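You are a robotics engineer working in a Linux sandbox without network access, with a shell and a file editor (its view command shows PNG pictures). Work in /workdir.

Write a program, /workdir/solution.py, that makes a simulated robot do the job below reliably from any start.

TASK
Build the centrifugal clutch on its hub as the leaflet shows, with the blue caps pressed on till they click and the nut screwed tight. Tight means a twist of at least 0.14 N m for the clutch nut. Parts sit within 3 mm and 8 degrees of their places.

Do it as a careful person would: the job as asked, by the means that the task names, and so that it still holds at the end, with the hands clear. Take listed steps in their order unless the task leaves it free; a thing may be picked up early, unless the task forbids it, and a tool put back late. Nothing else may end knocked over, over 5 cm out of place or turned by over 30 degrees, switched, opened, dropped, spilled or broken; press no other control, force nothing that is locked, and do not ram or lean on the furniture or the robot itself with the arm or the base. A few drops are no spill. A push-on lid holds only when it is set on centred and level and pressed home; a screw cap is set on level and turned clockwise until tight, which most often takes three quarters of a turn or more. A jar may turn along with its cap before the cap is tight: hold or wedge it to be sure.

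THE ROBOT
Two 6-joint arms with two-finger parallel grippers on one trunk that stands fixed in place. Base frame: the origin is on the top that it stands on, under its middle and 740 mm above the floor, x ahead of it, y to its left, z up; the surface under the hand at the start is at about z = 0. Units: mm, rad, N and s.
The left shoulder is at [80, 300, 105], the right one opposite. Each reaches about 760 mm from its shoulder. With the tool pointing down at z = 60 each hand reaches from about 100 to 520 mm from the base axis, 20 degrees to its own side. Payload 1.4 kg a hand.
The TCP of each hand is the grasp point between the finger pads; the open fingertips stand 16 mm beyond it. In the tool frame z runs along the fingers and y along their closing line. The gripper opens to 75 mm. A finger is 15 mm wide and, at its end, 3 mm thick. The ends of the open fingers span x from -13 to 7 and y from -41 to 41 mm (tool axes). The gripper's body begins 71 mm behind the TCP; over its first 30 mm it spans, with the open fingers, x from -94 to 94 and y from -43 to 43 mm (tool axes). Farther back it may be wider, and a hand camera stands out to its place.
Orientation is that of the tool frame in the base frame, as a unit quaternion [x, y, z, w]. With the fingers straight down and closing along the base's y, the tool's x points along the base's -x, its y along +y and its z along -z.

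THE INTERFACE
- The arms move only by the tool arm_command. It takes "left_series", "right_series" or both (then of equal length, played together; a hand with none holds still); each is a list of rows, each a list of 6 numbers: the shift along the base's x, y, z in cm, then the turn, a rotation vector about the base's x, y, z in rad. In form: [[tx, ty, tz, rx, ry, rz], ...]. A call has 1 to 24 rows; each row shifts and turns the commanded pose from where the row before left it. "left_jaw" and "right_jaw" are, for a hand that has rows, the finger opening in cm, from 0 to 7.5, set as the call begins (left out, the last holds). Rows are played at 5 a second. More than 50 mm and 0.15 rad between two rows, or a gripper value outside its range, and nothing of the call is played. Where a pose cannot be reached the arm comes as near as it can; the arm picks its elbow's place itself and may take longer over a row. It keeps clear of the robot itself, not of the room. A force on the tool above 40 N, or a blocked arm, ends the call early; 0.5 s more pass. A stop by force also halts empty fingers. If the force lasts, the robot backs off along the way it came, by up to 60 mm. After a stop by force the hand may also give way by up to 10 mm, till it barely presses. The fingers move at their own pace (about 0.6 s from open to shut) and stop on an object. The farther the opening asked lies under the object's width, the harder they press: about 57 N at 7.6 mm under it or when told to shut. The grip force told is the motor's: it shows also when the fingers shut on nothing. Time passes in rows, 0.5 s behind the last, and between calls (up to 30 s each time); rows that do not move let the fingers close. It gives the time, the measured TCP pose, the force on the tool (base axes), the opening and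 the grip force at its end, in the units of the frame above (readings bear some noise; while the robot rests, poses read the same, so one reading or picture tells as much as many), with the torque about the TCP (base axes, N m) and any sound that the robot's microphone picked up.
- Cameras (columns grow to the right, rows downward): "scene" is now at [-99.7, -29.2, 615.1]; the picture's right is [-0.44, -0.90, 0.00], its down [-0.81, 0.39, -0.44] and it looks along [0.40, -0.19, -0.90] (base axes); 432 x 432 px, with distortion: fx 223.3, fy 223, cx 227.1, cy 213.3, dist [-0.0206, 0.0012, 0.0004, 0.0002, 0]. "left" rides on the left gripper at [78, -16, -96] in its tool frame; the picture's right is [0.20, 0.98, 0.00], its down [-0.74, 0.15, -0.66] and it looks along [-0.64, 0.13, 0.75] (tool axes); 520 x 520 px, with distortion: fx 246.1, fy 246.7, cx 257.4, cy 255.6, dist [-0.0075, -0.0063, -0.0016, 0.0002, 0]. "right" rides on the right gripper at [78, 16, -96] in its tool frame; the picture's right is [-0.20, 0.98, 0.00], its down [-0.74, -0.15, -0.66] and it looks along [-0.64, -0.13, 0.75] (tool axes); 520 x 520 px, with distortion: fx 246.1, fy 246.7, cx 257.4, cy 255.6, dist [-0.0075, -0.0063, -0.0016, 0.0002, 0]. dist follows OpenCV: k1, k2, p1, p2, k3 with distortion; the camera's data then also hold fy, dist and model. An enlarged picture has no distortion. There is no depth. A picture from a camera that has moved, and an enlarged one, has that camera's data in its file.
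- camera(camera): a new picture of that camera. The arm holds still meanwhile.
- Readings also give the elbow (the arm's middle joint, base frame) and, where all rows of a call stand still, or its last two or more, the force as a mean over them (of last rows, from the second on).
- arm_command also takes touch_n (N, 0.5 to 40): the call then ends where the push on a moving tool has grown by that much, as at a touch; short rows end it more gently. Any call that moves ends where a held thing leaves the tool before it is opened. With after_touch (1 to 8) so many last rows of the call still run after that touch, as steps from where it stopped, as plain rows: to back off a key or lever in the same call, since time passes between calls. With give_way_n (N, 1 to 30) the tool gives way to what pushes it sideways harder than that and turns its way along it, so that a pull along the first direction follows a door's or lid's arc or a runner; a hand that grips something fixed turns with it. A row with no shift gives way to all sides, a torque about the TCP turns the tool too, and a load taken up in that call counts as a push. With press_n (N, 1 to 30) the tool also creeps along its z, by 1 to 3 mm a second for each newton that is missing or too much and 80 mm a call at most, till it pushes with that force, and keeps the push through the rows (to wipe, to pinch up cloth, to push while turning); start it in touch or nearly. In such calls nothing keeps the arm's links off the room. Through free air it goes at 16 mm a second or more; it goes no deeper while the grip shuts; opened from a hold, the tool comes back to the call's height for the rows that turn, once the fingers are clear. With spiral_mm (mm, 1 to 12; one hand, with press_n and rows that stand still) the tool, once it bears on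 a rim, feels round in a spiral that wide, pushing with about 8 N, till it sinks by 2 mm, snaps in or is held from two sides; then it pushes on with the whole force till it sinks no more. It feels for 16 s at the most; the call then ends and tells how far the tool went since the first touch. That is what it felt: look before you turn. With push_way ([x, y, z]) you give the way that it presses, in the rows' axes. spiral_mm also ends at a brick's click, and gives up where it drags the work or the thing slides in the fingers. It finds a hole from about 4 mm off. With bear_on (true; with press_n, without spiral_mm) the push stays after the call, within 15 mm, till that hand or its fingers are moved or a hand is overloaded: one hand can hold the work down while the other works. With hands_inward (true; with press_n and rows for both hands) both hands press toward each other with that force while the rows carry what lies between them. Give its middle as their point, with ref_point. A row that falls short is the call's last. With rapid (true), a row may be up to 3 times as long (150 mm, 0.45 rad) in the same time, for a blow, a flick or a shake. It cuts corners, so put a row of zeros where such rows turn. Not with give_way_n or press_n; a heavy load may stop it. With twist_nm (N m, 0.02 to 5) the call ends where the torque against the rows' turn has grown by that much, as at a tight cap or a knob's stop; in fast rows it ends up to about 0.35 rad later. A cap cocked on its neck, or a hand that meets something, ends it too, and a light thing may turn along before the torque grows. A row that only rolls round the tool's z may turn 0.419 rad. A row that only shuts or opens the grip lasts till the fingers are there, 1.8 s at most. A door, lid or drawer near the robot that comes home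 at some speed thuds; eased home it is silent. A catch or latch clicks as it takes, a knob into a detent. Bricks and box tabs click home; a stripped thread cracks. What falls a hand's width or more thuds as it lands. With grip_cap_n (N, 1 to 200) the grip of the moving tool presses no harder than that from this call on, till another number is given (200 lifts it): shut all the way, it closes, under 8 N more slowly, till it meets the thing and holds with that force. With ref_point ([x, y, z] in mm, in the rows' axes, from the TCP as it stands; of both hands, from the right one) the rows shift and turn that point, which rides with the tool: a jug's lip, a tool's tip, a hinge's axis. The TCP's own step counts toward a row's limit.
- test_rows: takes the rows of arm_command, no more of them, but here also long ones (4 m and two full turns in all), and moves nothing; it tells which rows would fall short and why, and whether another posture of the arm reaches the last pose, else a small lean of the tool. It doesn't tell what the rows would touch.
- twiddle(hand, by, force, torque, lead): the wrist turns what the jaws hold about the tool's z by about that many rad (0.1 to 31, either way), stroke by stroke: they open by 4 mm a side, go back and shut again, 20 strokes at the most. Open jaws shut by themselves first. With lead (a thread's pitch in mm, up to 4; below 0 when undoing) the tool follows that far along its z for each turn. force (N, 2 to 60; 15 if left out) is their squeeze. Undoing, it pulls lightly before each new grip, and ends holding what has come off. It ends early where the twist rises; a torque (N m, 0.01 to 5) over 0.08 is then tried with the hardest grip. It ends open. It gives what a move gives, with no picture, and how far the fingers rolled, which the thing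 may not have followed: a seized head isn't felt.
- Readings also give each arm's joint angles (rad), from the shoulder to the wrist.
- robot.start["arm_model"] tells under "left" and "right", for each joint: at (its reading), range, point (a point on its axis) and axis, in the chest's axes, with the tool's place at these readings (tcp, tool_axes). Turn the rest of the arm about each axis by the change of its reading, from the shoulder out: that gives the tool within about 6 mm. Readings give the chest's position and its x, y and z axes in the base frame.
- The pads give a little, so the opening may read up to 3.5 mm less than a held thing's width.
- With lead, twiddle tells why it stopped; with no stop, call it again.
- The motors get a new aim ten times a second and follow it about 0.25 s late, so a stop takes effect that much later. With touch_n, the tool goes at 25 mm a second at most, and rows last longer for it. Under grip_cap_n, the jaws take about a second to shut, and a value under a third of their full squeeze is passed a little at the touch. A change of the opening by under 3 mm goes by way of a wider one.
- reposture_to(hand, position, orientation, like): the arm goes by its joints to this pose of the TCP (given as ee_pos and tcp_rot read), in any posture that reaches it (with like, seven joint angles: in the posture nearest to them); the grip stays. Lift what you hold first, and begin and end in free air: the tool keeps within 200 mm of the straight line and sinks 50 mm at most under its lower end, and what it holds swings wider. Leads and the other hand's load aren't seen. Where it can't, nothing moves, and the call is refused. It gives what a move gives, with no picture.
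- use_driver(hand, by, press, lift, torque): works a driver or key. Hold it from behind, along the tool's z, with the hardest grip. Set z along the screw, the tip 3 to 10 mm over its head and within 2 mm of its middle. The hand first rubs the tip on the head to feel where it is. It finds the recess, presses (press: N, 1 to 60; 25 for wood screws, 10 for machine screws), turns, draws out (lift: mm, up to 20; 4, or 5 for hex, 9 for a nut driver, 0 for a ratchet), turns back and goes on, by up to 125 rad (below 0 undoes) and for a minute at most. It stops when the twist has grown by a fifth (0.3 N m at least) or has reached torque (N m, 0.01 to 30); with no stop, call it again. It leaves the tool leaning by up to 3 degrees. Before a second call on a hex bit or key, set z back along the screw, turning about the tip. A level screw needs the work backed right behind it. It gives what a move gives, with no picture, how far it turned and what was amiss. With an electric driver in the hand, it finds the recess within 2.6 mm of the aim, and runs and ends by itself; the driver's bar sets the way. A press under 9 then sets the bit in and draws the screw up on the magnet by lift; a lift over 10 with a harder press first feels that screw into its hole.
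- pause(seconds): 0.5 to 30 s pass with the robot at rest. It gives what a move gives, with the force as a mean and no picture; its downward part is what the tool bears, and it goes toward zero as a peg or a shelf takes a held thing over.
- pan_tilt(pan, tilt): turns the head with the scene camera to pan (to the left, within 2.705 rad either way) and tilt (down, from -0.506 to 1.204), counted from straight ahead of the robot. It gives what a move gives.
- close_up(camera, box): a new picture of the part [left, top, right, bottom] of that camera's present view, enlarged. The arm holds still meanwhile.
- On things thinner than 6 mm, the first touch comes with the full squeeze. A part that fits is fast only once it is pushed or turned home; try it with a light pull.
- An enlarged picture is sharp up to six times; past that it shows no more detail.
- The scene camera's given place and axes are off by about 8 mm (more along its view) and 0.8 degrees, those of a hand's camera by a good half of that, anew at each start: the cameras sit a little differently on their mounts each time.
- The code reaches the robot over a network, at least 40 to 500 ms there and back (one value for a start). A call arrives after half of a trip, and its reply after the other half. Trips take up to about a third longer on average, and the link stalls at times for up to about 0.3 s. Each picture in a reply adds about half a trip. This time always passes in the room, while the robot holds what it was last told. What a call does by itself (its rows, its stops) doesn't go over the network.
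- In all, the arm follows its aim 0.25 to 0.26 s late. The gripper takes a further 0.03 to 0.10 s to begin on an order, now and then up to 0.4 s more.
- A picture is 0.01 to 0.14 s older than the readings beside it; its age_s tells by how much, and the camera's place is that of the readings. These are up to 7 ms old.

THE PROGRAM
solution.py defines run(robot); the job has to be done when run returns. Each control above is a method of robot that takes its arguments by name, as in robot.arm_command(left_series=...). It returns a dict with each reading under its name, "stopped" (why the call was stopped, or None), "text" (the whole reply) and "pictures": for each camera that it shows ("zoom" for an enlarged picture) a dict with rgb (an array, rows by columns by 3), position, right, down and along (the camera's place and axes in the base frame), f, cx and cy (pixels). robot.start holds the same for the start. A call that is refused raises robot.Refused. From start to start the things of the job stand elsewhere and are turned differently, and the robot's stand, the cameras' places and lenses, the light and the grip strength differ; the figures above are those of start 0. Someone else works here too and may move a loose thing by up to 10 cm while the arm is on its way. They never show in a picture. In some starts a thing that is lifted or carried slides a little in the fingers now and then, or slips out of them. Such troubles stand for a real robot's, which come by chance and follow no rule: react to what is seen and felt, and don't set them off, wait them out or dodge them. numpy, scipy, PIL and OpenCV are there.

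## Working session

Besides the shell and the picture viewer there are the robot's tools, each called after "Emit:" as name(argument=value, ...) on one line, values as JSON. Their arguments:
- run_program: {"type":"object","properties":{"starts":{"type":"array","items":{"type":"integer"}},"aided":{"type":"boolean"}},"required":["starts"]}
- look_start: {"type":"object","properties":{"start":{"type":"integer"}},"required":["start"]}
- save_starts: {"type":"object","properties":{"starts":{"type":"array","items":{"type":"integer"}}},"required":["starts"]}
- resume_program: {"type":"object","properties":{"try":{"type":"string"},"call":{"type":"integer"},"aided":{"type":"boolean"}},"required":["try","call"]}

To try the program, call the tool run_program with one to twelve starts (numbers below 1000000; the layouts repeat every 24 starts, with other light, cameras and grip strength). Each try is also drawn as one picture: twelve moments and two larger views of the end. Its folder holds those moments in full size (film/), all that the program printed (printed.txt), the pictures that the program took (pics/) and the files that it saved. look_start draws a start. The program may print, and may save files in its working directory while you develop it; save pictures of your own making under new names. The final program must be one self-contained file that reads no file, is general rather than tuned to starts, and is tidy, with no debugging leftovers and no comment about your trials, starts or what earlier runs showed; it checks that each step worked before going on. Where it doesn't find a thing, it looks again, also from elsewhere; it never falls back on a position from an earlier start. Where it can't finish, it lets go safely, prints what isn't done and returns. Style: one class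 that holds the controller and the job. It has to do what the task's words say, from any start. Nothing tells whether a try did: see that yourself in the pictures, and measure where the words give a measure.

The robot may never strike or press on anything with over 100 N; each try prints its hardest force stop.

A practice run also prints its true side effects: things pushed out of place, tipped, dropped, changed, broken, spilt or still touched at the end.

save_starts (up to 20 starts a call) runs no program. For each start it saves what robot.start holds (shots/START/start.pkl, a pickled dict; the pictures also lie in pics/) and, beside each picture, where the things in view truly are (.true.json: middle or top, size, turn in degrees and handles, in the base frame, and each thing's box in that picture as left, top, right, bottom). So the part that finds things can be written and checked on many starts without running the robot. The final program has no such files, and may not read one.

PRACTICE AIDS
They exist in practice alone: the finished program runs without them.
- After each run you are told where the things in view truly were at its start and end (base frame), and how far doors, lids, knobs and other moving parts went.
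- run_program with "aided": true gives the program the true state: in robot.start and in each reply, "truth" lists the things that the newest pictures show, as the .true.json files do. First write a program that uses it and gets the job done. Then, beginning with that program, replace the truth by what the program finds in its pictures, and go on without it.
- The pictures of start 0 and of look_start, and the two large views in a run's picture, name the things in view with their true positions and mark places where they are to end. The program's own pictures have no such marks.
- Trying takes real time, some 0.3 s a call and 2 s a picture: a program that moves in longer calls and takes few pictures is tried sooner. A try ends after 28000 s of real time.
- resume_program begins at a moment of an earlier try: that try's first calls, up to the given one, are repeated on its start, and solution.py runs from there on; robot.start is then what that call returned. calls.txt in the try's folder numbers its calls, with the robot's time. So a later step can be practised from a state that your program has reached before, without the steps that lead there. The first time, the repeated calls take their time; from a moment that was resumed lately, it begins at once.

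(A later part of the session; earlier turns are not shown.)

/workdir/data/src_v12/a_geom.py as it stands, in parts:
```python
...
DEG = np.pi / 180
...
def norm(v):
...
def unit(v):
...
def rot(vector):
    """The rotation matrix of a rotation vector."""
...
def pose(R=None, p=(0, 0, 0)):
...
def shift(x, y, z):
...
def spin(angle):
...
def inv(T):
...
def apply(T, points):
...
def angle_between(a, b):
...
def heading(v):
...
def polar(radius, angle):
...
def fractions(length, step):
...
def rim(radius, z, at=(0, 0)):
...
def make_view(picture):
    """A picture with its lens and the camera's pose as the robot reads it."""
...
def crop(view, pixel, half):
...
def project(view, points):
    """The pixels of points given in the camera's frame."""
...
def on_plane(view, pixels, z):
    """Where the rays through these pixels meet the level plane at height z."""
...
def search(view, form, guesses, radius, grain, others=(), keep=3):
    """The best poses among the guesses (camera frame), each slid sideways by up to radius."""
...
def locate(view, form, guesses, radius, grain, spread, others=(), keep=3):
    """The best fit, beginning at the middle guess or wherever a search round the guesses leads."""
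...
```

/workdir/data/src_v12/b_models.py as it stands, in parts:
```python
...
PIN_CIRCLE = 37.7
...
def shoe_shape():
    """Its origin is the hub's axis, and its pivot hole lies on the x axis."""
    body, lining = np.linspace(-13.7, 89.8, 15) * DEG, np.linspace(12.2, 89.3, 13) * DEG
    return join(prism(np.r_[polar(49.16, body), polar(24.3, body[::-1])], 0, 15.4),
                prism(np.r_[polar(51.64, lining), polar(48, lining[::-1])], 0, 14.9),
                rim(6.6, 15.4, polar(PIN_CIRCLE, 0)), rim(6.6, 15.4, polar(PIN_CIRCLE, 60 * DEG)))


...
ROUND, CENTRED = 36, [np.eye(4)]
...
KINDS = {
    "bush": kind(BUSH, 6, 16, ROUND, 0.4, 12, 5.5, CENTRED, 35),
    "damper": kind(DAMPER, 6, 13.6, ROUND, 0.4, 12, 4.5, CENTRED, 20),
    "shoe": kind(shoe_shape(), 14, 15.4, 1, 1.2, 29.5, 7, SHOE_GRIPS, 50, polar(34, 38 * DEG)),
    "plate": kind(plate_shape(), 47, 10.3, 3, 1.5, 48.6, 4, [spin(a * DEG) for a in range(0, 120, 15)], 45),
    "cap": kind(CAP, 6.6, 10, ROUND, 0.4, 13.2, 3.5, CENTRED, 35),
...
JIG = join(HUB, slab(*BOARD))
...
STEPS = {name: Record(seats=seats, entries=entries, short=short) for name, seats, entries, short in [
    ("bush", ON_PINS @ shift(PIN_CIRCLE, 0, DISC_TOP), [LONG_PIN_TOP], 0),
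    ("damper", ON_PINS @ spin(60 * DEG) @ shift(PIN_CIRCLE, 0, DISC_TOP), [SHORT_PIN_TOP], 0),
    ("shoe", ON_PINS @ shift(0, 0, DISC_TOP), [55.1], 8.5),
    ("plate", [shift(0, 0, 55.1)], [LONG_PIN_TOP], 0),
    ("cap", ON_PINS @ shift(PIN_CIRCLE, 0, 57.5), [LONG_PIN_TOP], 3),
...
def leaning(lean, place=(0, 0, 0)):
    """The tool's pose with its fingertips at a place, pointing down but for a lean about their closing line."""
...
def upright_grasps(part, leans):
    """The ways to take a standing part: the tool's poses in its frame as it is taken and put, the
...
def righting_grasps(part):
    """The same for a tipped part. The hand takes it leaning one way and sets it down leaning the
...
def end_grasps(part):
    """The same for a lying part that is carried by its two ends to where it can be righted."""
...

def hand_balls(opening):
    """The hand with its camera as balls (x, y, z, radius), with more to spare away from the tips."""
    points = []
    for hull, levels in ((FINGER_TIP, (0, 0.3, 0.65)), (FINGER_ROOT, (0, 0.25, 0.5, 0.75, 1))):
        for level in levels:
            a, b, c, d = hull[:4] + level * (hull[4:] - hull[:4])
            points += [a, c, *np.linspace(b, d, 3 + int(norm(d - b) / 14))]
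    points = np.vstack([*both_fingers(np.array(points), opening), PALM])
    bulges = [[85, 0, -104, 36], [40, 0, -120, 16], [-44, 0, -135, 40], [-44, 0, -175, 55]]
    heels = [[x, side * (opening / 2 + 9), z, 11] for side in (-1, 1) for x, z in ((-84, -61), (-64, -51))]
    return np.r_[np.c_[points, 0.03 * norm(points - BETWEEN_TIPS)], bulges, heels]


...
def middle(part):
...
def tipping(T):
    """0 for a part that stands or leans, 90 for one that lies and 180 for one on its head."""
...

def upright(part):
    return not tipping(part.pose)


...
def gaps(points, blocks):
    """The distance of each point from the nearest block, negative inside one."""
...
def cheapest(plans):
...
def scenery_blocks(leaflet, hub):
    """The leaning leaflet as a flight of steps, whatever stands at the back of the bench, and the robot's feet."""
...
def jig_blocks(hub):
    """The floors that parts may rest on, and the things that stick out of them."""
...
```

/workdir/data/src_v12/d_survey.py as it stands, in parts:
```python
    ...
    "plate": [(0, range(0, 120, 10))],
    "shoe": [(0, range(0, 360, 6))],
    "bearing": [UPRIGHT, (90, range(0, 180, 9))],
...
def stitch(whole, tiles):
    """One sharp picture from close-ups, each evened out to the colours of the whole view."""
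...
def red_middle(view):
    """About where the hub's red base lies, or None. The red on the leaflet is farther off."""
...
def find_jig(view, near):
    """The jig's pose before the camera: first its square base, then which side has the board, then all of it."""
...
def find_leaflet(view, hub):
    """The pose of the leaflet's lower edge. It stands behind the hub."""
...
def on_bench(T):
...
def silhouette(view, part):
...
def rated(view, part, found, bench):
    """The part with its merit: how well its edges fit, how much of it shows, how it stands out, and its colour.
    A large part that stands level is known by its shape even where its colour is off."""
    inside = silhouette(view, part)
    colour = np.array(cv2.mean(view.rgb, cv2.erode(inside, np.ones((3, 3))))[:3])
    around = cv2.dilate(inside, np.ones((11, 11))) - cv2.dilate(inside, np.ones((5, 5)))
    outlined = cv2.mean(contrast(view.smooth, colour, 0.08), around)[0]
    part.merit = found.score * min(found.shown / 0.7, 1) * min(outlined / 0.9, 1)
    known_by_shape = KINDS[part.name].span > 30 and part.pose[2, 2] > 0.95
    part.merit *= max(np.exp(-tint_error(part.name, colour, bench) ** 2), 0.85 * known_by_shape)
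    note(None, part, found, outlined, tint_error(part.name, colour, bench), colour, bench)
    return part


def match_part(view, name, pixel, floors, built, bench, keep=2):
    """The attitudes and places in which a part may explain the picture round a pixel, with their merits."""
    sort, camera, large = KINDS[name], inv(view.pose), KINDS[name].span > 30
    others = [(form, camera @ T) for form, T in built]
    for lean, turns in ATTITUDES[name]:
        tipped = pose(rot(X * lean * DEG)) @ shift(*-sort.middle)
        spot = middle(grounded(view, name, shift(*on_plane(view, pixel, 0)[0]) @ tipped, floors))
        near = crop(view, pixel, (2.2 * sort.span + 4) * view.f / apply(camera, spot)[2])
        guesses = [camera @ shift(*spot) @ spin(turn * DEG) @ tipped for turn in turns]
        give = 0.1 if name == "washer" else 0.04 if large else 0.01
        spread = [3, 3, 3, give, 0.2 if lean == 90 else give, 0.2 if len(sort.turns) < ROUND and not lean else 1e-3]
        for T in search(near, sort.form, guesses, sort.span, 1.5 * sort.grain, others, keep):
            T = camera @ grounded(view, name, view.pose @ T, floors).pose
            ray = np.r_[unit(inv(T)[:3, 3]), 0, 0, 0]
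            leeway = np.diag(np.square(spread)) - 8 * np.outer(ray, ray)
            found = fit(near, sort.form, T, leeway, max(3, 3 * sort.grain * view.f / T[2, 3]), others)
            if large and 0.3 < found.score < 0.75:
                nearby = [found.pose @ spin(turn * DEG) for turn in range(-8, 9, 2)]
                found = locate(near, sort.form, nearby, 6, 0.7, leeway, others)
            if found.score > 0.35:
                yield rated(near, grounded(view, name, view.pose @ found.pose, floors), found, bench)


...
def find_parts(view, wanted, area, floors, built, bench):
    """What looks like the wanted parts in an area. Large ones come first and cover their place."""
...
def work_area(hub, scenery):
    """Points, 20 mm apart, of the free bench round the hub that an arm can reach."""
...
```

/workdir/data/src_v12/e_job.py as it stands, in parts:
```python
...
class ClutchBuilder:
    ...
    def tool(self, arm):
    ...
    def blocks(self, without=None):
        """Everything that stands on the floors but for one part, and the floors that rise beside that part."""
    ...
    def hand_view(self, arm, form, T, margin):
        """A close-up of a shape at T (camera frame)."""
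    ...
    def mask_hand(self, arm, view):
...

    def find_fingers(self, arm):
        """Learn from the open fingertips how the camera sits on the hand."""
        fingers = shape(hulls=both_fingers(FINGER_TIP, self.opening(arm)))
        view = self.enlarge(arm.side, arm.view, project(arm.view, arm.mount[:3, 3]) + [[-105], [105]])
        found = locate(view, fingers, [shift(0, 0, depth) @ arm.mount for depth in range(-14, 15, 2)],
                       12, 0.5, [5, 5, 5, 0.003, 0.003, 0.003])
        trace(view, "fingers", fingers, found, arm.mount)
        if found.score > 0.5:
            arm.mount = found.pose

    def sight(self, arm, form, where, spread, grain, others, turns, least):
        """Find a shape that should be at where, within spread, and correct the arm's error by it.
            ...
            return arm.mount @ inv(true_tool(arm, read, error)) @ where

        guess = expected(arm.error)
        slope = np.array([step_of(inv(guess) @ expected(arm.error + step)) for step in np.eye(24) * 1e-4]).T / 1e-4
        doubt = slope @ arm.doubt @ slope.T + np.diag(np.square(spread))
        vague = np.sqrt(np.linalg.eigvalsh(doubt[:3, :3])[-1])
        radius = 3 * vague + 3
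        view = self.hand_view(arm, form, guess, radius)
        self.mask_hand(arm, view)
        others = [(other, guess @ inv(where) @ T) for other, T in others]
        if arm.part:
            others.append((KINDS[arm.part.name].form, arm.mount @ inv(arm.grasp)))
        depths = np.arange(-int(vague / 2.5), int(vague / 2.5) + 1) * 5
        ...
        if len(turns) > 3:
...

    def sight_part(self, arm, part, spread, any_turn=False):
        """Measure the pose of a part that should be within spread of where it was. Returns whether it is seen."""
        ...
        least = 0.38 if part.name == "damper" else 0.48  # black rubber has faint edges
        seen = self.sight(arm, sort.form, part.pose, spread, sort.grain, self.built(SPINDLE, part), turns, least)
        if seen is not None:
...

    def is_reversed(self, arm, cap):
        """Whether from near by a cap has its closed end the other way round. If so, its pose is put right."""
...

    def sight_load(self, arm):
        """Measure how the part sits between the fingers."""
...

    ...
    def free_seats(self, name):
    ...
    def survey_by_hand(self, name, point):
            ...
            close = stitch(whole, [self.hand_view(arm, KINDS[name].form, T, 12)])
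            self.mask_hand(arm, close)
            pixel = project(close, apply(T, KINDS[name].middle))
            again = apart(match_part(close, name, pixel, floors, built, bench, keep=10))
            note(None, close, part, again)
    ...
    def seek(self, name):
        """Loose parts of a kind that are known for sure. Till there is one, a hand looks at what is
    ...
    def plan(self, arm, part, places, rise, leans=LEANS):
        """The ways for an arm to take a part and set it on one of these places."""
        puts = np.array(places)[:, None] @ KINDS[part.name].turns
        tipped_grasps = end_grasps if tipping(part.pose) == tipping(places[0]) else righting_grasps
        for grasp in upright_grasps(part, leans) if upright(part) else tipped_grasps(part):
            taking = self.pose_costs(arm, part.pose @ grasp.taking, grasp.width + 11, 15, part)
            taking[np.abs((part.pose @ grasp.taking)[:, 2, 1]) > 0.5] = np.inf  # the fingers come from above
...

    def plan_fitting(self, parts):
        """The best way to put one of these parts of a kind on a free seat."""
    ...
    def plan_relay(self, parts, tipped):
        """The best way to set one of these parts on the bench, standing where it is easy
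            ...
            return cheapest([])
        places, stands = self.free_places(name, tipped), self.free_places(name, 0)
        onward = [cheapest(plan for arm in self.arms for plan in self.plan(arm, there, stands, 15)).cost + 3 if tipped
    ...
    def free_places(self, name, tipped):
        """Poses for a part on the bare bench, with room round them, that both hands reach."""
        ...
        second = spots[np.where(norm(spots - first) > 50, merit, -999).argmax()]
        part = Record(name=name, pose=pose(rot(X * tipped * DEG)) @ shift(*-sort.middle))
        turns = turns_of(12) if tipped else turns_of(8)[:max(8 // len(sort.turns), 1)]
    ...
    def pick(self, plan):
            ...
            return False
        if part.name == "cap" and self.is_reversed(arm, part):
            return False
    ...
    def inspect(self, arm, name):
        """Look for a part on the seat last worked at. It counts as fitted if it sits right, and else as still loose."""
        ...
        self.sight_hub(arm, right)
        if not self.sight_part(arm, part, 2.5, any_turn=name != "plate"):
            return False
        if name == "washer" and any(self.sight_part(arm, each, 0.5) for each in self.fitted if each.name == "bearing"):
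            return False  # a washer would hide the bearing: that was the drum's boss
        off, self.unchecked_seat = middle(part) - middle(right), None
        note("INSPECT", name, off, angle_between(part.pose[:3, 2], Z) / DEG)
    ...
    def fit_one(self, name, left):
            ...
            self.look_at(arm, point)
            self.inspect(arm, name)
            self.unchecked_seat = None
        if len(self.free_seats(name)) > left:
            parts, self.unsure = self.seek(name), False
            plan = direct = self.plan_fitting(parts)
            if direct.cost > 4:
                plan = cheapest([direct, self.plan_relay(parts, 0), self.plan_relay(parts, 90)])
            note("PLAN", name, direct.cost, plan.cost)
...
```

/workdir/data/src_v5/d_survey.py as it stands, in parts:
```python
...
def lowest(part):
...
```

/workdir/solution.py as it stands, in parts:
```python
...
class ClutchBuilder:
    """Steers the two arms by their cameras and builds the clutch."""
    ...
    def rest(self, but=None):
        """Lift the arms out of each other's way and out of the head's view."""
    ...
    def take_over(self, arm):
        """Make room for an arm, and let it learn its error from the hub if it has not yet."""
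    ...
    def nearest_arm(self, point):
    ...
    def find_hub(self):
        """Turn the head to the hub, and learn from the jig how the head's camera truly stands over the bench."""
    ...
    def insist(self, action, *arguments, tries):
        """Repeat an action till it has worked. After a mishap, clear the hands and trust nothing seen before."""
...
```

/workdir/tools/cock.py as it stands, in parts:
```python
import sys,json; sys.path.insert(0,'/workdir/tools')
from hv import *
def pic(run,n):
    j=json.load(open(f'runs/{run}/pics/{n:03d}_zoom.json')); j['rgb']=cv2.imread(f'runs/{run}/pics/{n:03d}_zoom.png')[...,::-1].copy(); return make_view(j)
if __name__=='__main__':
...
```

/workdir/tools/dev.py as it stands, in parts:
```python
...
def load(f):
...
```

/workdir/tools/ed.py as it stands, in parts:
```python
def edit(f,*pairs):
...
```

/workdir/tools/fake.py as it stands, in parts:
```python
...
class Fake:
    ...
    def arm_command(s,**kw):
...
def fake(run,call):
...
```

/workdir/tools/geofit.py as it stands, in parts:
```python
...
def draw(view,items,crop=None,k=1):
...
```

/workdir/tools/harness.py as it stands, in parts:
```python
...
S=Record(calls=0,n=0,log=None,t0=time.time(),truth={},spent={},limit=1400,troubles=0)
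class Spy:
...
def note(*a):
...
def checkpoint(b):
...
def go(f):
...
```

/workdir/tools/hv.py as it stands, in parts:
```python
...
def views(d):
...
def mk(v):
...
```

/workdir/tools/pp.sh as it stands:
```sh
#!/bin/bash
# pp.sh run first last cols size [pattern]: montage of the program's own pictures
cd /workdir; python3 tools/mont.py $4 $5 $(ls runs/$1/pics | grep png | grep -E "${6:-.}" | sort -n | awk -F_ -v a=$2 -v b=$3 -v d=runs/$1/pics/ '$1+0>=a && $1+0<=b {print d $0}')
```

```bash
cd /workdir && cat > /tmp/e1.py <<'EOF'
import sys; sys.path.insert(0,'/workdir/tools')
from ed import edit
edit('src/b_models.py',
'''def hand_balls(opening):''','''def overturned_grasps(part, leans):
    """The same for a part that is carried upside down."""
    flip = overturned(part.name)
    for grasp in upright_grasps(part, leans):
        yield Record(taking=flip @ grasp.taking, putting=flip @ grasp.putting, width=grasp.width, cost=grasp.cost + 1)


def edging_grasps():
    """The same for a shoe that lies upside down. It is stood on a corner, and rolls from there onto its lining."""
    for way, lean, second in product((1, -1), (36, 40), (42, 46)):
        grip = overturned("shoe") @ spin((38 - 30 * way) * DEG) @ shift(36.9, 0, 7) @ spin(-way * np.pi / 2)
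        taking, putting = (grip @ leaning(angle * DEG, -3 * X) for angle in (lean, second))
        yield Record(taking=taking[None], putting=spin(52 * way * DEG) @ putting, width=KINDS["shoe"].width,
                     cost=(second - lean) ** 2 / 40)


def toppling_grasps(part):
    """The same for a shoe that stands on its edge. It is held by its faces and tilted till it falls on the right one."""
    up, thickness = spin(heading(part.pose[2, :2])), KINDS["shoe"].height
    top, bottom = (51.6, 15) if up[:3, 0] @ KINDS["shoe"].foot > 0 else (-24.3, -51.6)
    for way, lean in product((1, -1), (-16, 0, 16)):
        grip = shift(top - bottom - 8, 0, thickness / 2) @ pose(rot(Y * np.pi / 2)) @ spin(way * np.pi / 2)
        taking, putting = (up @ pose(rot(-Y * tilt * DEG), bottom * X) @ grip @ leaning(lean * DEG) for tilt in (0, 45))
        yield Record(taking=taking[None], putting=putting, width=thickness, cost=abs(lean) / 16)


def grasps_between(part, place, leans):
    """The ways to bring a part from how it rests into the attitude of a place."""
    before, after = tipping(part.pose), tipping(place)
    if before == after != 90:
        return overturned_grasps(part, leans) if before else upright_grasps(part, leans)
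    if part.name == "shoe":
        return [] if before == after else edging_grasps() if after else toppling_grasps(part)
    return end_grasps(part) if before == after else righting_grasps(part)


def hand_balls(opening):''',
'''def upright(part):''','''def tipped_by(name, degrees):
    """A part's pose about its middle when it has tipped over so far. A shoe tips outward, onto its lining."""
    return pose(rot(X * degrees * DEG)) @ spin(-128 * DEG * (name == "shoe")) @ shift(*-KINDS[name].middle)


def overturned(name):
    """The pose, in a part's own frame, in which it has the same outline but the other face up."""
    return inv(tipped_by(name, 0)) @ spin(np.pi) @ tipped_by(name, 180)


def upright(part):''')
edit('src/d_survey.py',
'''    "shoe": [(0, range(0, 360, 6))],''','''    "shoe": [(lean, range(0, 360, 6)) for lean in (0, 180, 90, 270)],''',
'''        tipped = pose(rot(X * lean * DEG)) @ shift(*-sort.middle)
        spot = middle(''','''        tipped = tipped_by(name, lean)
        spot = middle(''',
'''        tipped = pose(rot(X * lean * DEG)) @ shift(*-sort.middle)
        spot = on_plane''','''        tipped = tipped_by(name, lean)
        spot = on_plane''',
('''        give = 0.1 if name''','''        for T in search(near'''),
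'''        give = 0.1 if name == "washer" or large and lean % 180 else 0.04 if large else 0.01
        roll = 0.2 if large or name == "nut" and not lean else 1e-3
        spread = [3, 3, 3, give, 0.2 if lean == 90 else give, roll]
''',
'''part.pose[2, 2] > 0.95''','''abs(part.pose[2, 2]) > 0.95''')
edit('src/e_job.py',
('''    def sight_part(self''','''        seen = self.sight(arm, sort.form'''),
'''    def sight_part(self, arm, part, spread, any_turn=False, cocked=False):
        """Measure the pose of a part that should be within spread of where it was. Returns whether it is seen."""
        sort, folds = KINDS[part.name], len(KINDS[part.name].turns)
        any_turn = any_turn and 1 < folds < ROUND and upright(part)
        turns = (fractions(60 // folds | 1, 1) - 0.5) * 2 * np.pi / folds if any_turn else [0]
        yaw = 0.3 if any_turn else 1e-3 if folds == ROUND else 0.05
        lean = 0.2 if cocked else 0.1 if tipping(part.pose) == 90 or part.name == "washer" else 0.03
        spread = [spread, spread, min(spread, 3) if upright(part) else spread, lean, lean, yaw]
        least = (0.66 if cocked else 0.48) - 0.1 * (part.name == "damper")  # black rubber has faint edges
''',
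('''    def is_reversed(self''','''    def sight_load'''),
'''    def is_reversed(self, arm, part):
        """Whether from near by a part turns out to face the other way. If so, its pose is put right."""
        sort, guess = KINDS[part.name], arm.mount @ inv(self.tool(arm)) @ part.pose
        view = self.hand_view(arm, sort.form, guess, 11)
        self.mask_hand(arm, view)
        turns, yaw = ([0], 1e-3) if len(sort.turns) == ROUND else (range(-20, 21, 2), 0.05)
        kept, flipped = (locate(view, sort.form, [T @ spin(turn * DEG) for turn in turns], 11, sort.grain,
                                [1, 1, 1, 0.03, 0.03, yaw]) for T in (guess, guess @ overturned(part.name)))
        note("ends", kept.score, flipped.score)
        if flipped.score < max(kept.score + 0.06, 0.65):
            return False
        part.pose, part.merit, part.by_hand = part.pose @ inv(guess) @ flipped.pose, flipped.score, True
        return True

''',
'''        self.mask_hand(arm, view)
        clutch = solid''','''        self.mask_hand(arm, view)
        self.mask_fitted(name, view)
        clutch = solid''',
'''            self.mask_hand(arm, close)
''','''            self.mask_hand(arm, close)
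            self.mask_fitted(name, close)
''',
'''    def find_fingers(self''','''    def mask_fitted(self, name, view):
        """Keep the parts of a kind that are fitted from being taken for loose ones."""
        for part in self.fitted:
            if part.name == name:
                view.masked |= cv2.dilate(silhouette(view, part), np.ones((int(view.f / 40),) * 2))

    def find_fingers(self''',
('''        tipped_grasps = end''','''            taking = self.pose_costs'''),'''        for grasp in grasps_between(part, places[0], leans):
''',
'''self.free_places(name, tipped), self.free_places(name, 0)''','''self.free_places(name, tipped), self.free_places(name, max(tipped - 90, 0))''',
'''pose=pose(rot(X * tipped * DEG)) @ shift(*-sort.middle))''','''pose=tipped_by(name, tipped))''',
'''        if part.name == "cap" and self.is_reversed''','''        if part.name in ("cap", "shoe") and self.is_reversed''',
'''        if not self.sight_part(arm, part, 2.5, any_turn=name != "plate"):
            return False
''','''        if not self.sight_part(arm, part, 2.5, any_turn=name != "plate"):
            part.pose = shift(0, 0, 2) @ part.pose
            if not self.sight_part(arm, part, 2.5, any_turn=name != "plate", cocked=True):
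                return False
''',
'''            self.inspect(arm, name)
            self.unchecked_seat = None
''','''            self.inspect(arm, name)
''',
'''            parts, self.unsure = self.seek(name), False
''','''            parts, self.unsure, self.unchecked_seat = self.seek(name), False, None
''',
'''cheapest([direct, self.plan_relay(parts, 0), self.plan_relay(parts, 90)])''','''cheapest([direct] + [self.plan_relay(parts, tipped) for tipped in (0, 90, 180)])''')
EOF
python3 /tmp/e1.py && ls -d runs/0[56]* | while read d; do [ -f $d/views.pkl ] && echo -n "$d "; done; echo; tools/pp.sh 066_start329 340 360 4 380
```

```text
runs/051_start148 runs/052_start144 runs/052_start147 runs/052_start149 runs/052_start150 runs/052_start152 runs/052_start153 runs/052_start154 runs/052_start155 runs/052_start157 runs/052_start159 runs/052_start172 runs/052_start196 runs/053_start218 runs/053_start219 runs/053_start220 runs/053_start223 runs/053_start225 runs/053_start226 runs/053_start228 runs/053_start231 runs/053_start233 runs/053_start235 runs/053_start238 runs/053_start239 runs/054_start240 runs/054_start241 runs/054_start245 runs/054_start246 runs/054_start248 runs/054_start249 runs/054_start251 runs/054_start253 runs/054_start254 runs/054_start256 runs/054_start261 runs/054_start263 runs/060_start276 runs/060_start287 runs/060_start290 runs/060_start292 runs/060_start295 runs/060_start297 runs/060_start298 runs/060_start300 runs/060_start302 runs/060_start303 runs/060_start307 runs/060_start311 runs/062_start317 runs/062_start321 runs/063_start295 runs/064_start295 runs/065_start295 
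```

View /workdir/view/m.png

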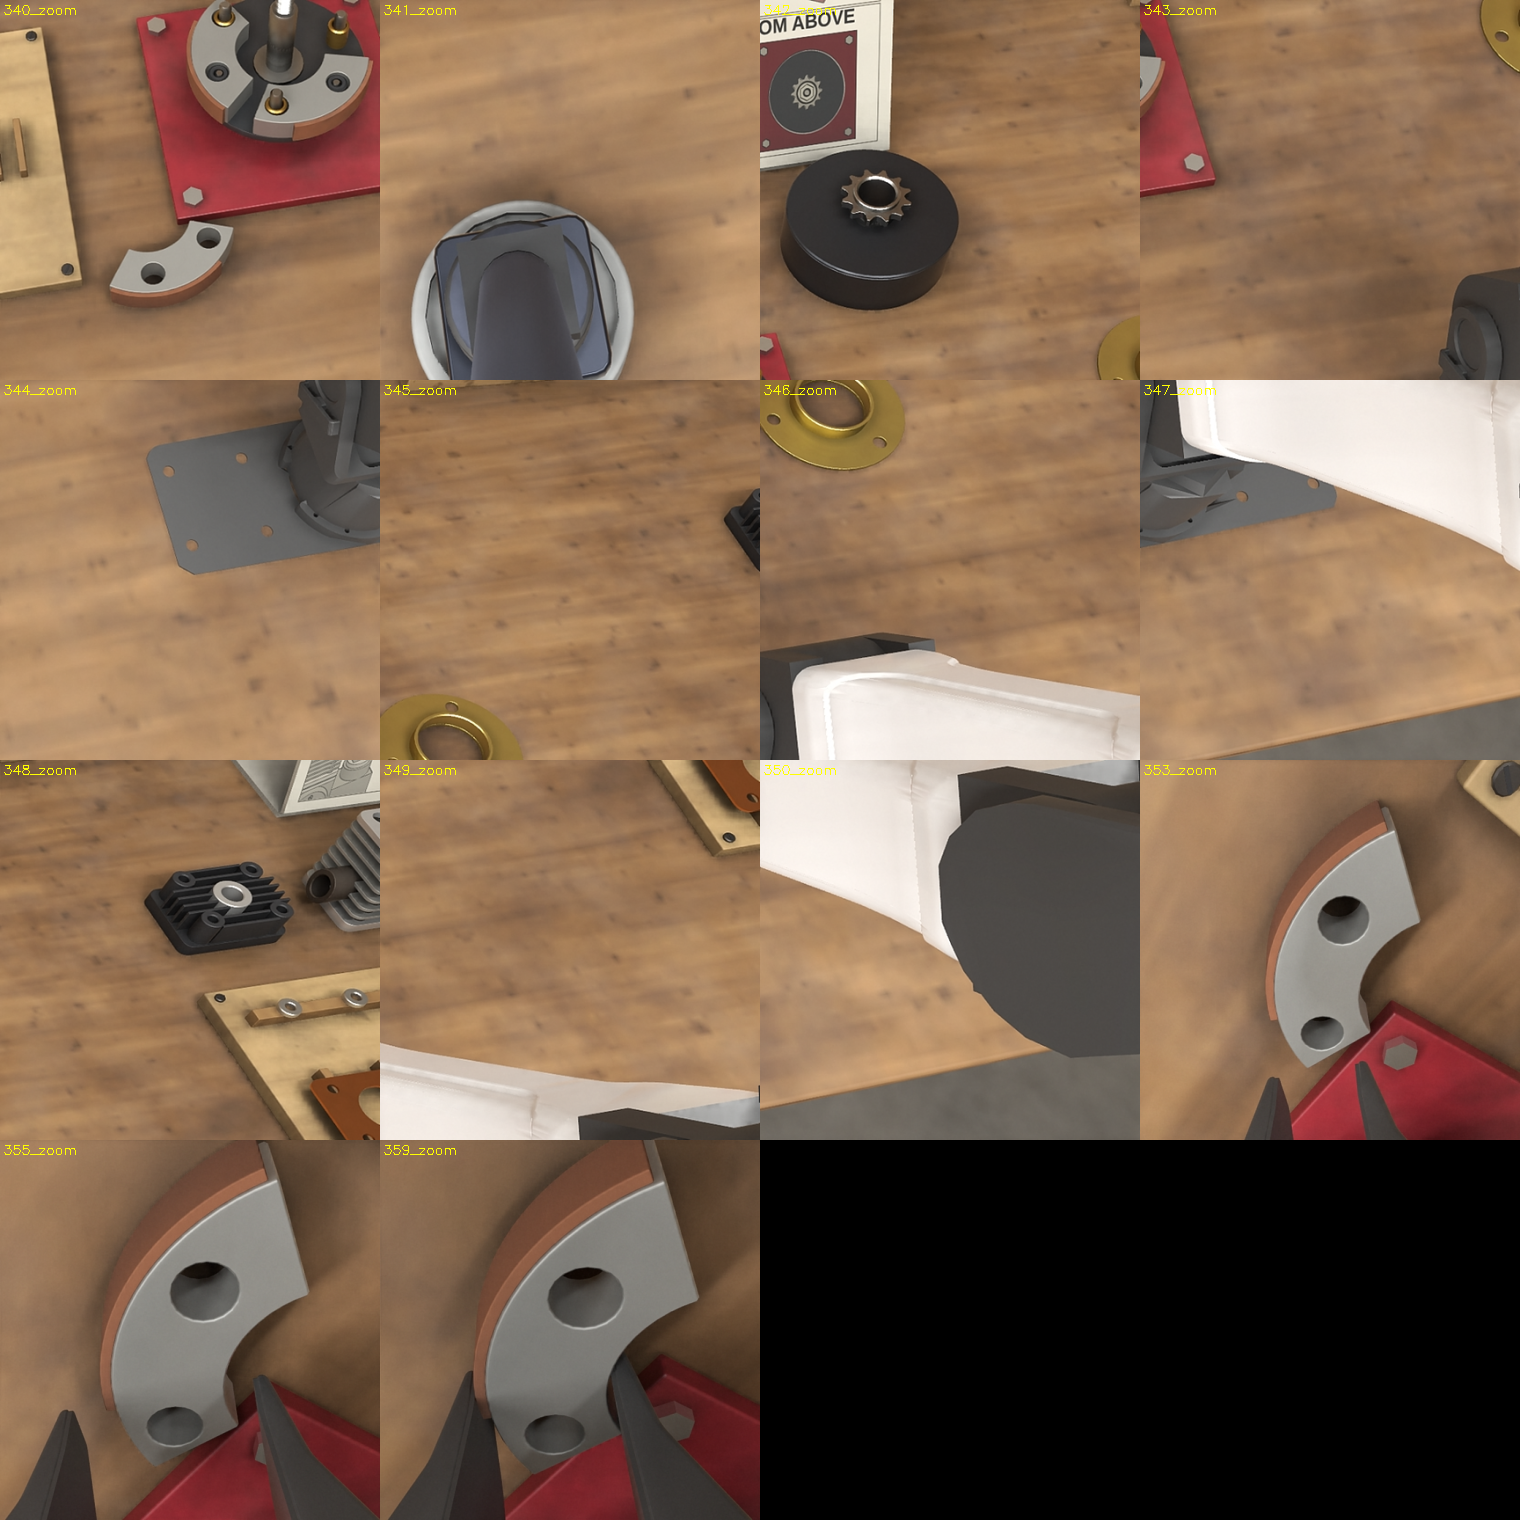

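```bash
cd /workdir && cat > /tmp/e2.py <<'EOF'
import sys; sys.path.insert(0,'/workdir/tools')
from ed import edit
edit('src/b_models.py','''                rim(6.6, 15.4, polar(PIN_CIRCLE, 0)), rim(6.6, 15.4, polar(PIN_CIRCLE, 60 * DEG)))''',
'''                *[rim(6.6, z, polar(PIN_CIRCLE, angle * DEG)) for angle in (0, 60) for z in (0, 15.4)])''')
EOF
python3 /tmp/e2.py; cat > tools/rev.py <<'EOF'
from cock import *
F=KINDS['shoe'].form
def both(v,g):
    return [locate(v,F,[T@spin(t*DEG) for t in range(-20,21,2)],11,1.2,[1,1,1,.03,.03,.05]).score for T in (g,g@overturned('shoe'))]
v=pic('066_start329',353); c=inv(v.pose); spot=on_plane(v,[260,260],8)[0]
f=locate(v,F,[shift(*unit(apply(c,spot))*d)@c@shift(*spot)@spin(t*DEG)@tipped_by('shoe',0) for d in (-10,0,10) for t in range(0,360,5)],20,1.2,[5,5,5,.05,.05,.1],keep=6)
t=time.time(); print('329',f.score,both(v,f.pose),time.time()-t)
R=[]
for d in sorted(glob.glob('runs/060*')):
    for w in views(d):
        if w['name']=='shoe' and w['tag'].startswith('sight') and float(w['tag'].split()[1])>5 and w['found'].score>.48:
            R.append(both(mk(w),w['found'].pose))
R=np.array(R); print(len(R),R.mean(0),R.min(0),R.max(0),(R[:,0]-R[:,1]).min())
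EOF
cd /workdir && python3 tools/rev.py
```

```text
329 0.5725429588110106 [np.float64(0.6233063612767615), np.float64(0.7785066110579124)] 0.23239755630493164
43 [0.87 0.54] [0.78 0.46] [0.94 0.61] 0.2383996324824077
```

```bash
cd /workdir && cat > tools/resv.py <<'EOF'
"""re-run a head survey from the pictures of a self-contained run: resv.py run camera_call hubx huby nshoes"""
from cock import *
def whole(run,n,cam='scene'):
    j=json.load(open(f'runs/{run}/pics/{n:03d}_{cam}.json')); j['rgb']=cv2.imread(f'runs/{run}/pics/{n:03d}_{cam}.png')[...,::-1].copy(); return make_view(j)
def tiled(run,n,cam='scene'):
    w=whole(run,n,cam); t=[]
    while os.path.exists(f'runs/{run}/pics/{n+1+len(t):03d}_zoom.json'): t.append(pic(run,n+1+len(t)))
    return w,stitch(w,t)
if __name__=='__main__':
  for run,n in (('066_start329',292),('066_start332',257)):
    w,v=tiled(run,n); f=find_jig(v,red_middle(w)); hub=on_bench(v.pose@f.pose); v.pose=w.pose=hub@inv(f.pose)
    sc=scenery_blocks(find_leaflet(v,hub),hub); area=work_area(hub,sc); floors,fx=jig_blocks(hub)
    bench=np.median(v.rgb[v.masked==0],0); built=[(JIG,hub)]+[(KINDS['shoe'].form,hub@S) for S in STEPS['shoe'].seats]
    t=time.time(); ps=find_parts(v,{'shoe':3},area,floors,built,bench)
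    print(run,'jig %.2f'%f.score,hub[:3,3],'%.0fs'%(time.time()-t))
    ims=[]
    for p in ps[:5]:
        print('  %.2f'%p.merit,tipping(p.pose),middle(p),'score %.2f shown %.2f ring %.2f tint %.2f'%(p.found.score,p.found.shown,p.ring,p.tint),'up %.0f'%(heading(p.pose[2,:2])/DEG))
        c=crop(v,project(v,apply(inv(v.pose),middle(p))),130); ims.append(cv2.resize(draw(c,[(KINDS['shoe'].form,inv(v.pose)@p.pose)],2),(380,380)))
    if ims: cv2.imwrite(f'view/rs{run[-3:]}.png',np.hstack(ims))
EOF
python3 tools/resv.py
```

```text
Traceback (most recent call last):
  File "/workdir/tools/resv.py", line 11, in <module>
    w,v=tiled(run,n); f=find_jig(v,red_middle(w)); hub=on_bench(v.pose@f.pose); v.pose=w.pose=hub@inv(f.pose)
        ~~~~~^^^^^^^
  File "/workdir/tools/resv.py", line 6, in tiled
    w=whole(run,n,cam); t=[]
  File "/workdir/tools/resv.py", line 4, in whole
    j=json.load(open(f'runs/{run}/pics/{n:03d}_{cam}.json')); j['rgb']=cv2.imread(f'runs/{run}/pics/{n:03d}_{cam}.png')[...,::-1].copy(); return make_view(j)
                ~~~~^^^^^^^^^^^^^^^^^^^^^^^^^^^^^^^^^^^^^^^
FileNotFoundError: [Errno 2] No such file or directory: 'runs/066_start329/pics/292_scene.json'
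```

```bash
cd /workdir && ls runs/066_start329/pics | grep png | tr '\n' ' ' | sed 's/_zoom.png//g' | cut -c1-1500; echo; ls runs/066_start332/pics | grep png | tr '\n' ' ' | sed 's/_zoom.png//g' | cut -c1-1500
```

```text
000_left.png 000_right.png 000_scene.png 001 002 008_scene.png 010_scene.png 011 012 013 014 015 016 017_scene.png 018 019 020 021 022 023 024 025 026 027 028 030 031 032 033 034 035 036 037 038 041 043 046 051 053 056 057 065 066 071 074 076 081 084 086 087 098 099 103 106 112 114 116 117 127 128 130 133 137 140 142 143 151 152 154 156 161 163 165 166 175 176 180_left.png 181 182 183 184 185 186 190 193 201 210_left.png 211 212 213 214 215 216 220 222 230 232 234 235 244 245 247 249 253 256 257 259 260 272 273 281 282 285 287 291 296 297 299 300 309 310 313 315 322 330_scene.png 331 332 333 334 335 336 337 338 339 340 341 342 343 344 345 346 347 348 349 350 353 355 359 361 362 364 365 378 379 381 383 387 389 390 393 394 403 404 406 407 409 416 418 420 421 433 434 436 444 445 447 451 453 455 456 469 470 472 478 479 481 489 491 493 494 501 502 504 511 514 519 521 523 524 533 534 536 538 543 545 546 548 549 558 559 561 563 569 571 573 574 580 581 582 584 586 591 593 595 596 599 600 610 611 615 617 624 630 637 643 649 656 662 668 675 681 688 

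000_left.png 000_right.png 000_scene.png 001 002 008_scene.png 010_scene.png 011 012 013 014 015_scene.png 016 017 018 019 020 021 022 024 025 026 027 028 029 030 031 035 038 040 046 049 051 052 065 066 072 074 077 083 085 088 089 097 098 102 104 110 113 115 116 130 131 135 137 143 145 148 149 160 161 165 167 171 174 176 177 190 191 195 198 202 207 209 210 221 222 226 228 234 236 237 240 241 249 250 254 256 260 262 263 266 267 276 277 281 283 287 295_scene.png 296 297 298 299 300 301 302 303 304 305 306 307 308 309 310 313_right.png 314 315 316 317 318 320_right.png 321 322 323 324 325 327 331_scene.png 332 333 334 335 336 337 338 339 340 341 342 343 344 345 346 349_right.png 350 351 352 353 354 355 357_right.png 358 359 360 361 364_right.png 365 366 367 368 369 371_right.png 372 373 374 375 376 377 381_left.png 382 383 384 385 387_left.png 388 389 390 391 392 396_right.png 397 398 399 400 401 404_left.png 405 406 409_left.png 410 411 412 413 414 416_left.png 417 418 419 423_right.png 424 425 426 427 429_right.png 430 431 432 434_right.png 435 436 437 438 441_right.png 442 443 444 445 446 448_right.png 449 450 451 452 453 454 455 459_right.png 460 461 462 463 464 465 467_right.png 468 469 470 471 472 475 477 486_scene.png 487 488 489 490 491 492 493 494 495 496 497 498 499 500 501 503 506 513 521 523 527 530 531 534 535 547 548 551 553 560 562 563 565 567 576 577 579 580 582 586 588 590 591 600 601 603 610 611 613 617 619 621 622 632 633 635 644 645 647 654 656 658 659 671 67
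```

```bash
cd /workdir && sed -i "s/('066_start329',292),('066_start332',257)/('066_start329',330),('066_start332',295)/" tools/resv.py && python3 tools/resv.py && python3 -c "
import cv2,numpy as np
a=[cv2.imread('/workdir/view/rs%d.png'%n) for n in (329,332)]
cv2.imwrite('/workdir/view/m.png',np.hstack([x[:,:760] for x in a if x is not None]))"
```

```text
066_start329 jig 0.78 [ 315.42 -134.23    0.  ] 176s
  0.86 180 [213.29 -55.94   7.73] score 0.86 shown 1.00 ring 1.00 tint 0.00 up -119
  0.45 90 [  4.77 -48.84  18.26] score 0.45 shown 0.89 ring 1.00 tint 0.00 up -137
  0.42 90 [ 563.95 -313.02   18.63] score 0.74 shown 0.85 ring 0.51 tint 0.00 up -145
066_start332 jig 0.79 [304.95 -21.62   0.  ] 173s
  0.87 90 [429.72 209.28  17.78] score 0.87 shown 0.98 ring 1.00 tint 0.00 up -137
  0.47 90 [-1.27 51.58 18.17] score 0.47 shown 0.98 ring 1.00 tint 0.00 up -140
  0.42 0 [612.8  378.77   8.48] score 0.50 shown 0.99 ring 0.99 tint 2.89 up -155
  0.40 90 [ 20.61 303.15  18.87] score 0.44 shown 0.91 ring 0.86 tint 0.20 up -149
```

View /workdir/view/m.png

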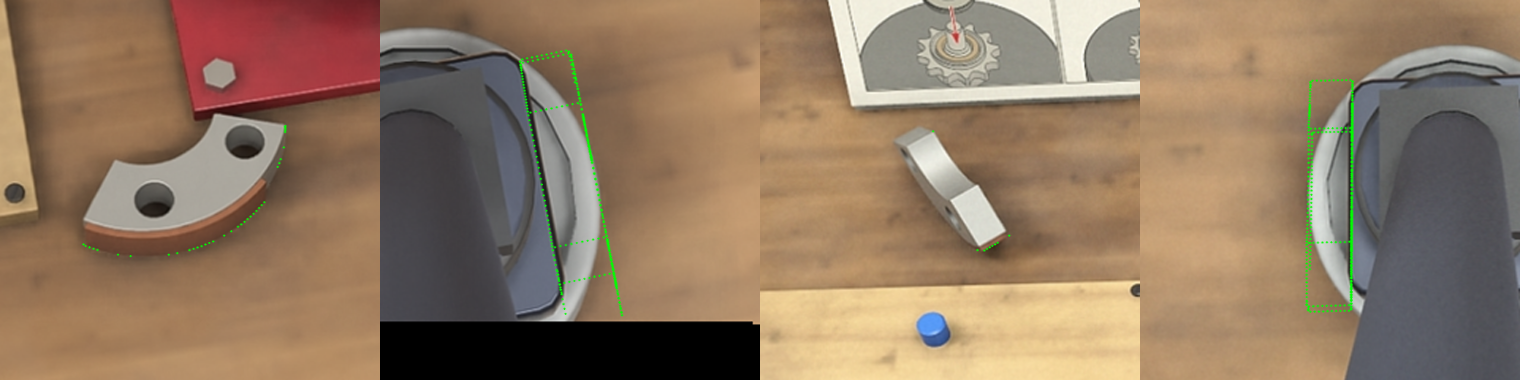

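```bash
cd /workdir && python3 - <<'EOF'
import sys; sys.path.insert(0,'/workdir/tools')
from ed import edit
edit('src/d_survey.py','''[(lean, range(0, 360, 6)) for lean in (0, 180, 90, 270)],''','''[(lean, range(0, 360, 10 if lean % 180 else 6)) for lean in (0, 90, 180, 270)],''')
EOF
ls runs/060_start300/ck*; cat > tools/shoeplan.py <<'EOF'
from fake import *
import time,glob
lib.note=lambda *a:None
run='060_start300'; cks=sorted(int(f.split('ck')[-1][:-4]) for f in glob.glob(f'runs/{run}/ck*'))
b=fake(run,cks[8]); b.loose=[p for p in b.loose if p.name!='shoe']; print(b.hub[:3,3],b.free_seats('shoe'))
rng=np.random.default_rng(1); base=list(b.loose)
spots=b.area[(norm(b.area-b.hub[:3,3])<260)&(gaps(b.area,b.floors[1:]+b.blocks())>35)]
for k in range(10):
    p=Record(name='shoe',pose=spin(rng.uniform(0,7))@tipped_by('shoe',[180,180,180,90,270][k%5]),merit=1,by_hand=True); s=spots[rng.integers(len(spots))]; p.pose=shift(*s-lowest(p)*Z)@p.pose
    b.loose=base+[p]; o=[str(s.round())]; t=time.time()
    for _ in range(5):
        d=b.plan_fitting([p]); plan=d if d.cost<4 else cheapest([d]+[b.plan_relay([p],t) for t in (0,90,180)])
        if plan is d or plan.cost==np.inf: o.append('fit %.1f'%plan.cost); break
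        put=plan.place@plan.putting; q=Record(name='shoe',pose=put@inv(plan.taking))
        o.append('%d>%d %s %.1f (low %.1f tilt %.0f)'%(tipping(p.pose),tipping(plan.place),plan.arm.side[0],plan.cost,lowest(q),angle_between(q.pose[:3,2],Z)/DEG)); p.pose=plan.place
    print(*o,'%.0fs'%(time.time()-t),flush=True)
EOF
python3 tools/shoeplan.py
```

```text
runs/060_start300/ck12.pkl
runs/060_start300/ck141.pkl
runs/060_start300/ck169.pkl
runs/060_start300/ck198.pkl
runs/060_start300/ck225.pkl
runs/060_start300/ck251.pkl
runs/060_start300/ck285.pkl
runs/060_start300/ck308.pkl
runs/060_start300/ck334.pkl
runs/060_start300/ck364.pkl
runs/060_start300/ck401.pkl
runs/060_start300/ck489.pkl
runs/060_start300/ck521.pkl
runs/060_start300/ck55.pkl
runs/060_start300/ck550.pkl
runs/060_start300/ck576.pkl
runs/060_start300/ck604.pkl
runs/060_start300/ck83.pkl
[305.77  66.94   0.  ] [0]
[434. 187.   0.] 180>180 l 5.9 (low 0.0 tilt 180) 180>90 r 4.8 (low -0.2 tilt 92) 90>0 r 4.3 (low -0.0 tilt 45) fit 2.8 15s
[474.  67.   0.] 180>90 r 4.8 (low -0.2 tilt 92) 90>0 r 4.4 (low -0.0 tilt 45) fit 2.8 10s
[134. 147.   0.] 180>180 l 5.9 (low 0.0 tilt 180) 180>90 r 4.8 (low 2.3 tilt 92) 90>0 r 4.3 (low -0.0 tilt 45) fit 2.8 14s
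[154.  27.   0.] 90>0 l 4.6 (low -0.0 tilt 45) fit 2.8 7s
[134. 167.   0.] 90>0 l 4.9 (low 0.3 tilt 45) fit 3.0 9s
[174.  67.   0.] 180>180 r 5.7 (low 0.0 tilt 180) 180>90 r 4.7 (low 2.3 tilt 92) 90>0 r 4.4 (low -0.0 tilt 45) fit 2.8 13s
[454. 167.   0.] 180>180 l 5.9 (low 0.0 tilt 180) 180>90 r 4.8 (low 2.3 tilt 92) 90>0 r 4.3 (low -0.0 tilt 45) fit 2.8 14s
[434. 187.   0.] 180>180 l 5.9 (low 0.0 tilt 180) 180>90 r 4.8 (low -0.2 tilt 92) 90>0 r 4.3 (low -0.0 tilt 45) fit 2.8 14s
[194.  27.   0.] 90>0 l 4.4 (low -0.0 tilt 45) fit 2.8 8s
[ 454. -133.    0.] 90>0 r 4.4 (low 0.3 tilt 45) fit 2.8 8s
```

```bash
cd /workdir && cat > tools/stub_fresh.py <<'EOF'
import sys; sys.path.insert(0,'/workdir/tools')
from harness import *
def fresh(robot,done,partial):
    spy=Spy(robot); r=spy.arm_command(left_series=[[0]*6]*3,right_series=[[0]*6]*3,left_jaw=7.5,right_jaw=7.5)
    spy.start=dict(r); spy.start['pictures']={s:spy.camera(camera=s)['pictures'][s] for s in ('left','right')}
    b=ClutchBuilder(spy)
    for a in b.arms: b.find_fingers(a)
    b.find_hub()
    for name in done: b.fitted+=[Record(name=name,pose=b.hub@T,seat=k,clicked=True) for k,T in enumerate(STEPS[name].seats)]
    arm=b.nearest_arm(b.hub[:3,3]); b.take_over(arm)
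    for k in range(3):
        b.unchecked_seat=k; b.inspect(arm,partial)
    b.unchecked_seat=None; note('FREE',str(b.free_seats(partial))); b.unsure=True
    return b
def run(robot):
    def f():
        b=fresh(robot,('bush','damper'),'shoe')
        for left in reversed(range(len(b.free_seats('shoe')))):
            checkpoint(b); note('RESULT',b.insist(b.fit_one,'shoe',left,tries=16))
        b.rest()
    S.limit=420; go(f)
EOF
cp tools/stub_fresh.py solution.py
```

```text
(no output)
```

Emit:
resume_program(try="066_start329", call=291)

```text
start 329: the program ran to its end; ended at 886 s after 184 calls; force stops 0; side effects: none; picture: runs/067_start329/film.png
truly, at the start (base frame, mm): bronze pivot bush middle [291.0, 163.0, 17.0], turned -135.0 degrees; rubber damper middle [194.0, 58.0, 6.0], turned -91.0 degrees; clutch shoe middle [197.0, -229.0, 8.0], turned -29.0 degrees; bronze pivot bush middle [241.0, 313.0, 8.0], turned -2.0 degrees; clutch shoe middle [190.0, -75.0, 8.0], turned -64.0 degrees; bronze pivot bush middle [446.0, -52.0, 8.0], turned 119.0 degrees; clutch shoe middle [195.0, -457.0, 8.0], turned -62.0 degrees; side plate middle [310.0, -442.0, 6.0], turned 80.0 degrees; needle bearing middle [428.0, -102.0, 24.0], turned -38.0 degrees; sprocket drum middle [448.0, -280.0, 24.0], turned -179.0 degrees; thrust washer middle [341.0, 54.0, 11.0], turned -93.0 degrees; blue retaining cap middle [413.0, -181.0, 5.0], turned 147.0 degrees; blue retaining cap middle [444.0, 81.0, 5.0], turned 86.0 degrees; clutch nut middle [476.0, -179.0, 8.0], turned 6.0 degrees; hand cleaner tin middle [665.0, 270.0, 50.0], turned -100.0 degrees; clutch leaflet middle [619.0, -108.0, 133.0], turned -89.0 degrees
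truly, at the end (base frame, mm): bronze pivot bush middle [319.0, -166.0, 47.0], turned 171.0 degrees; rubber damper middle [283.0, -156.0, 46.0], turned 14.0 degrees; clutch shoe middle [280.0, -143.0, 47.0], turned 149.0 degrees; bronze pivot bush middle [337.0, -104.0, 47.0], turned -105.0 degrees; rubber damper middle [346.0, -140.0, 46.0], turned -152.0 degrees; clutch shoe middle [337.0, -149.0, 47.0], turned -90.0 degrees; bronze pivot bush middle [274.0, -120.0, 47.0], turned 117.0 degrees; rubber damper middle [301.0, -93.0, 46.0], turned -109.0 degrees; clutch shoe middle [313.0, -97.0, 47.0], turned 30.0 degrees; side plate middle [310.0, -442.0, 6.0], turned 80.0 degrees; needle bearing middle [428.0, -102.0, 24.0], turned -38.0 degrees; sprocket drum middle [448.0, -280.0, 24.0], turned -179.0 degrees; thrust washer middle [341.0, 54.0, 11.0], turned -93.0 degrees; blue retaining cap middle [350.0, 95.0, 14.0], turned 174.0 degrees; blue retaining cap middle [444.0, 81.0, 5.0], turned 86.0 degrees; clutch nut middle [476.0, -179.0, 8.0], turned 6.0 degrees
```

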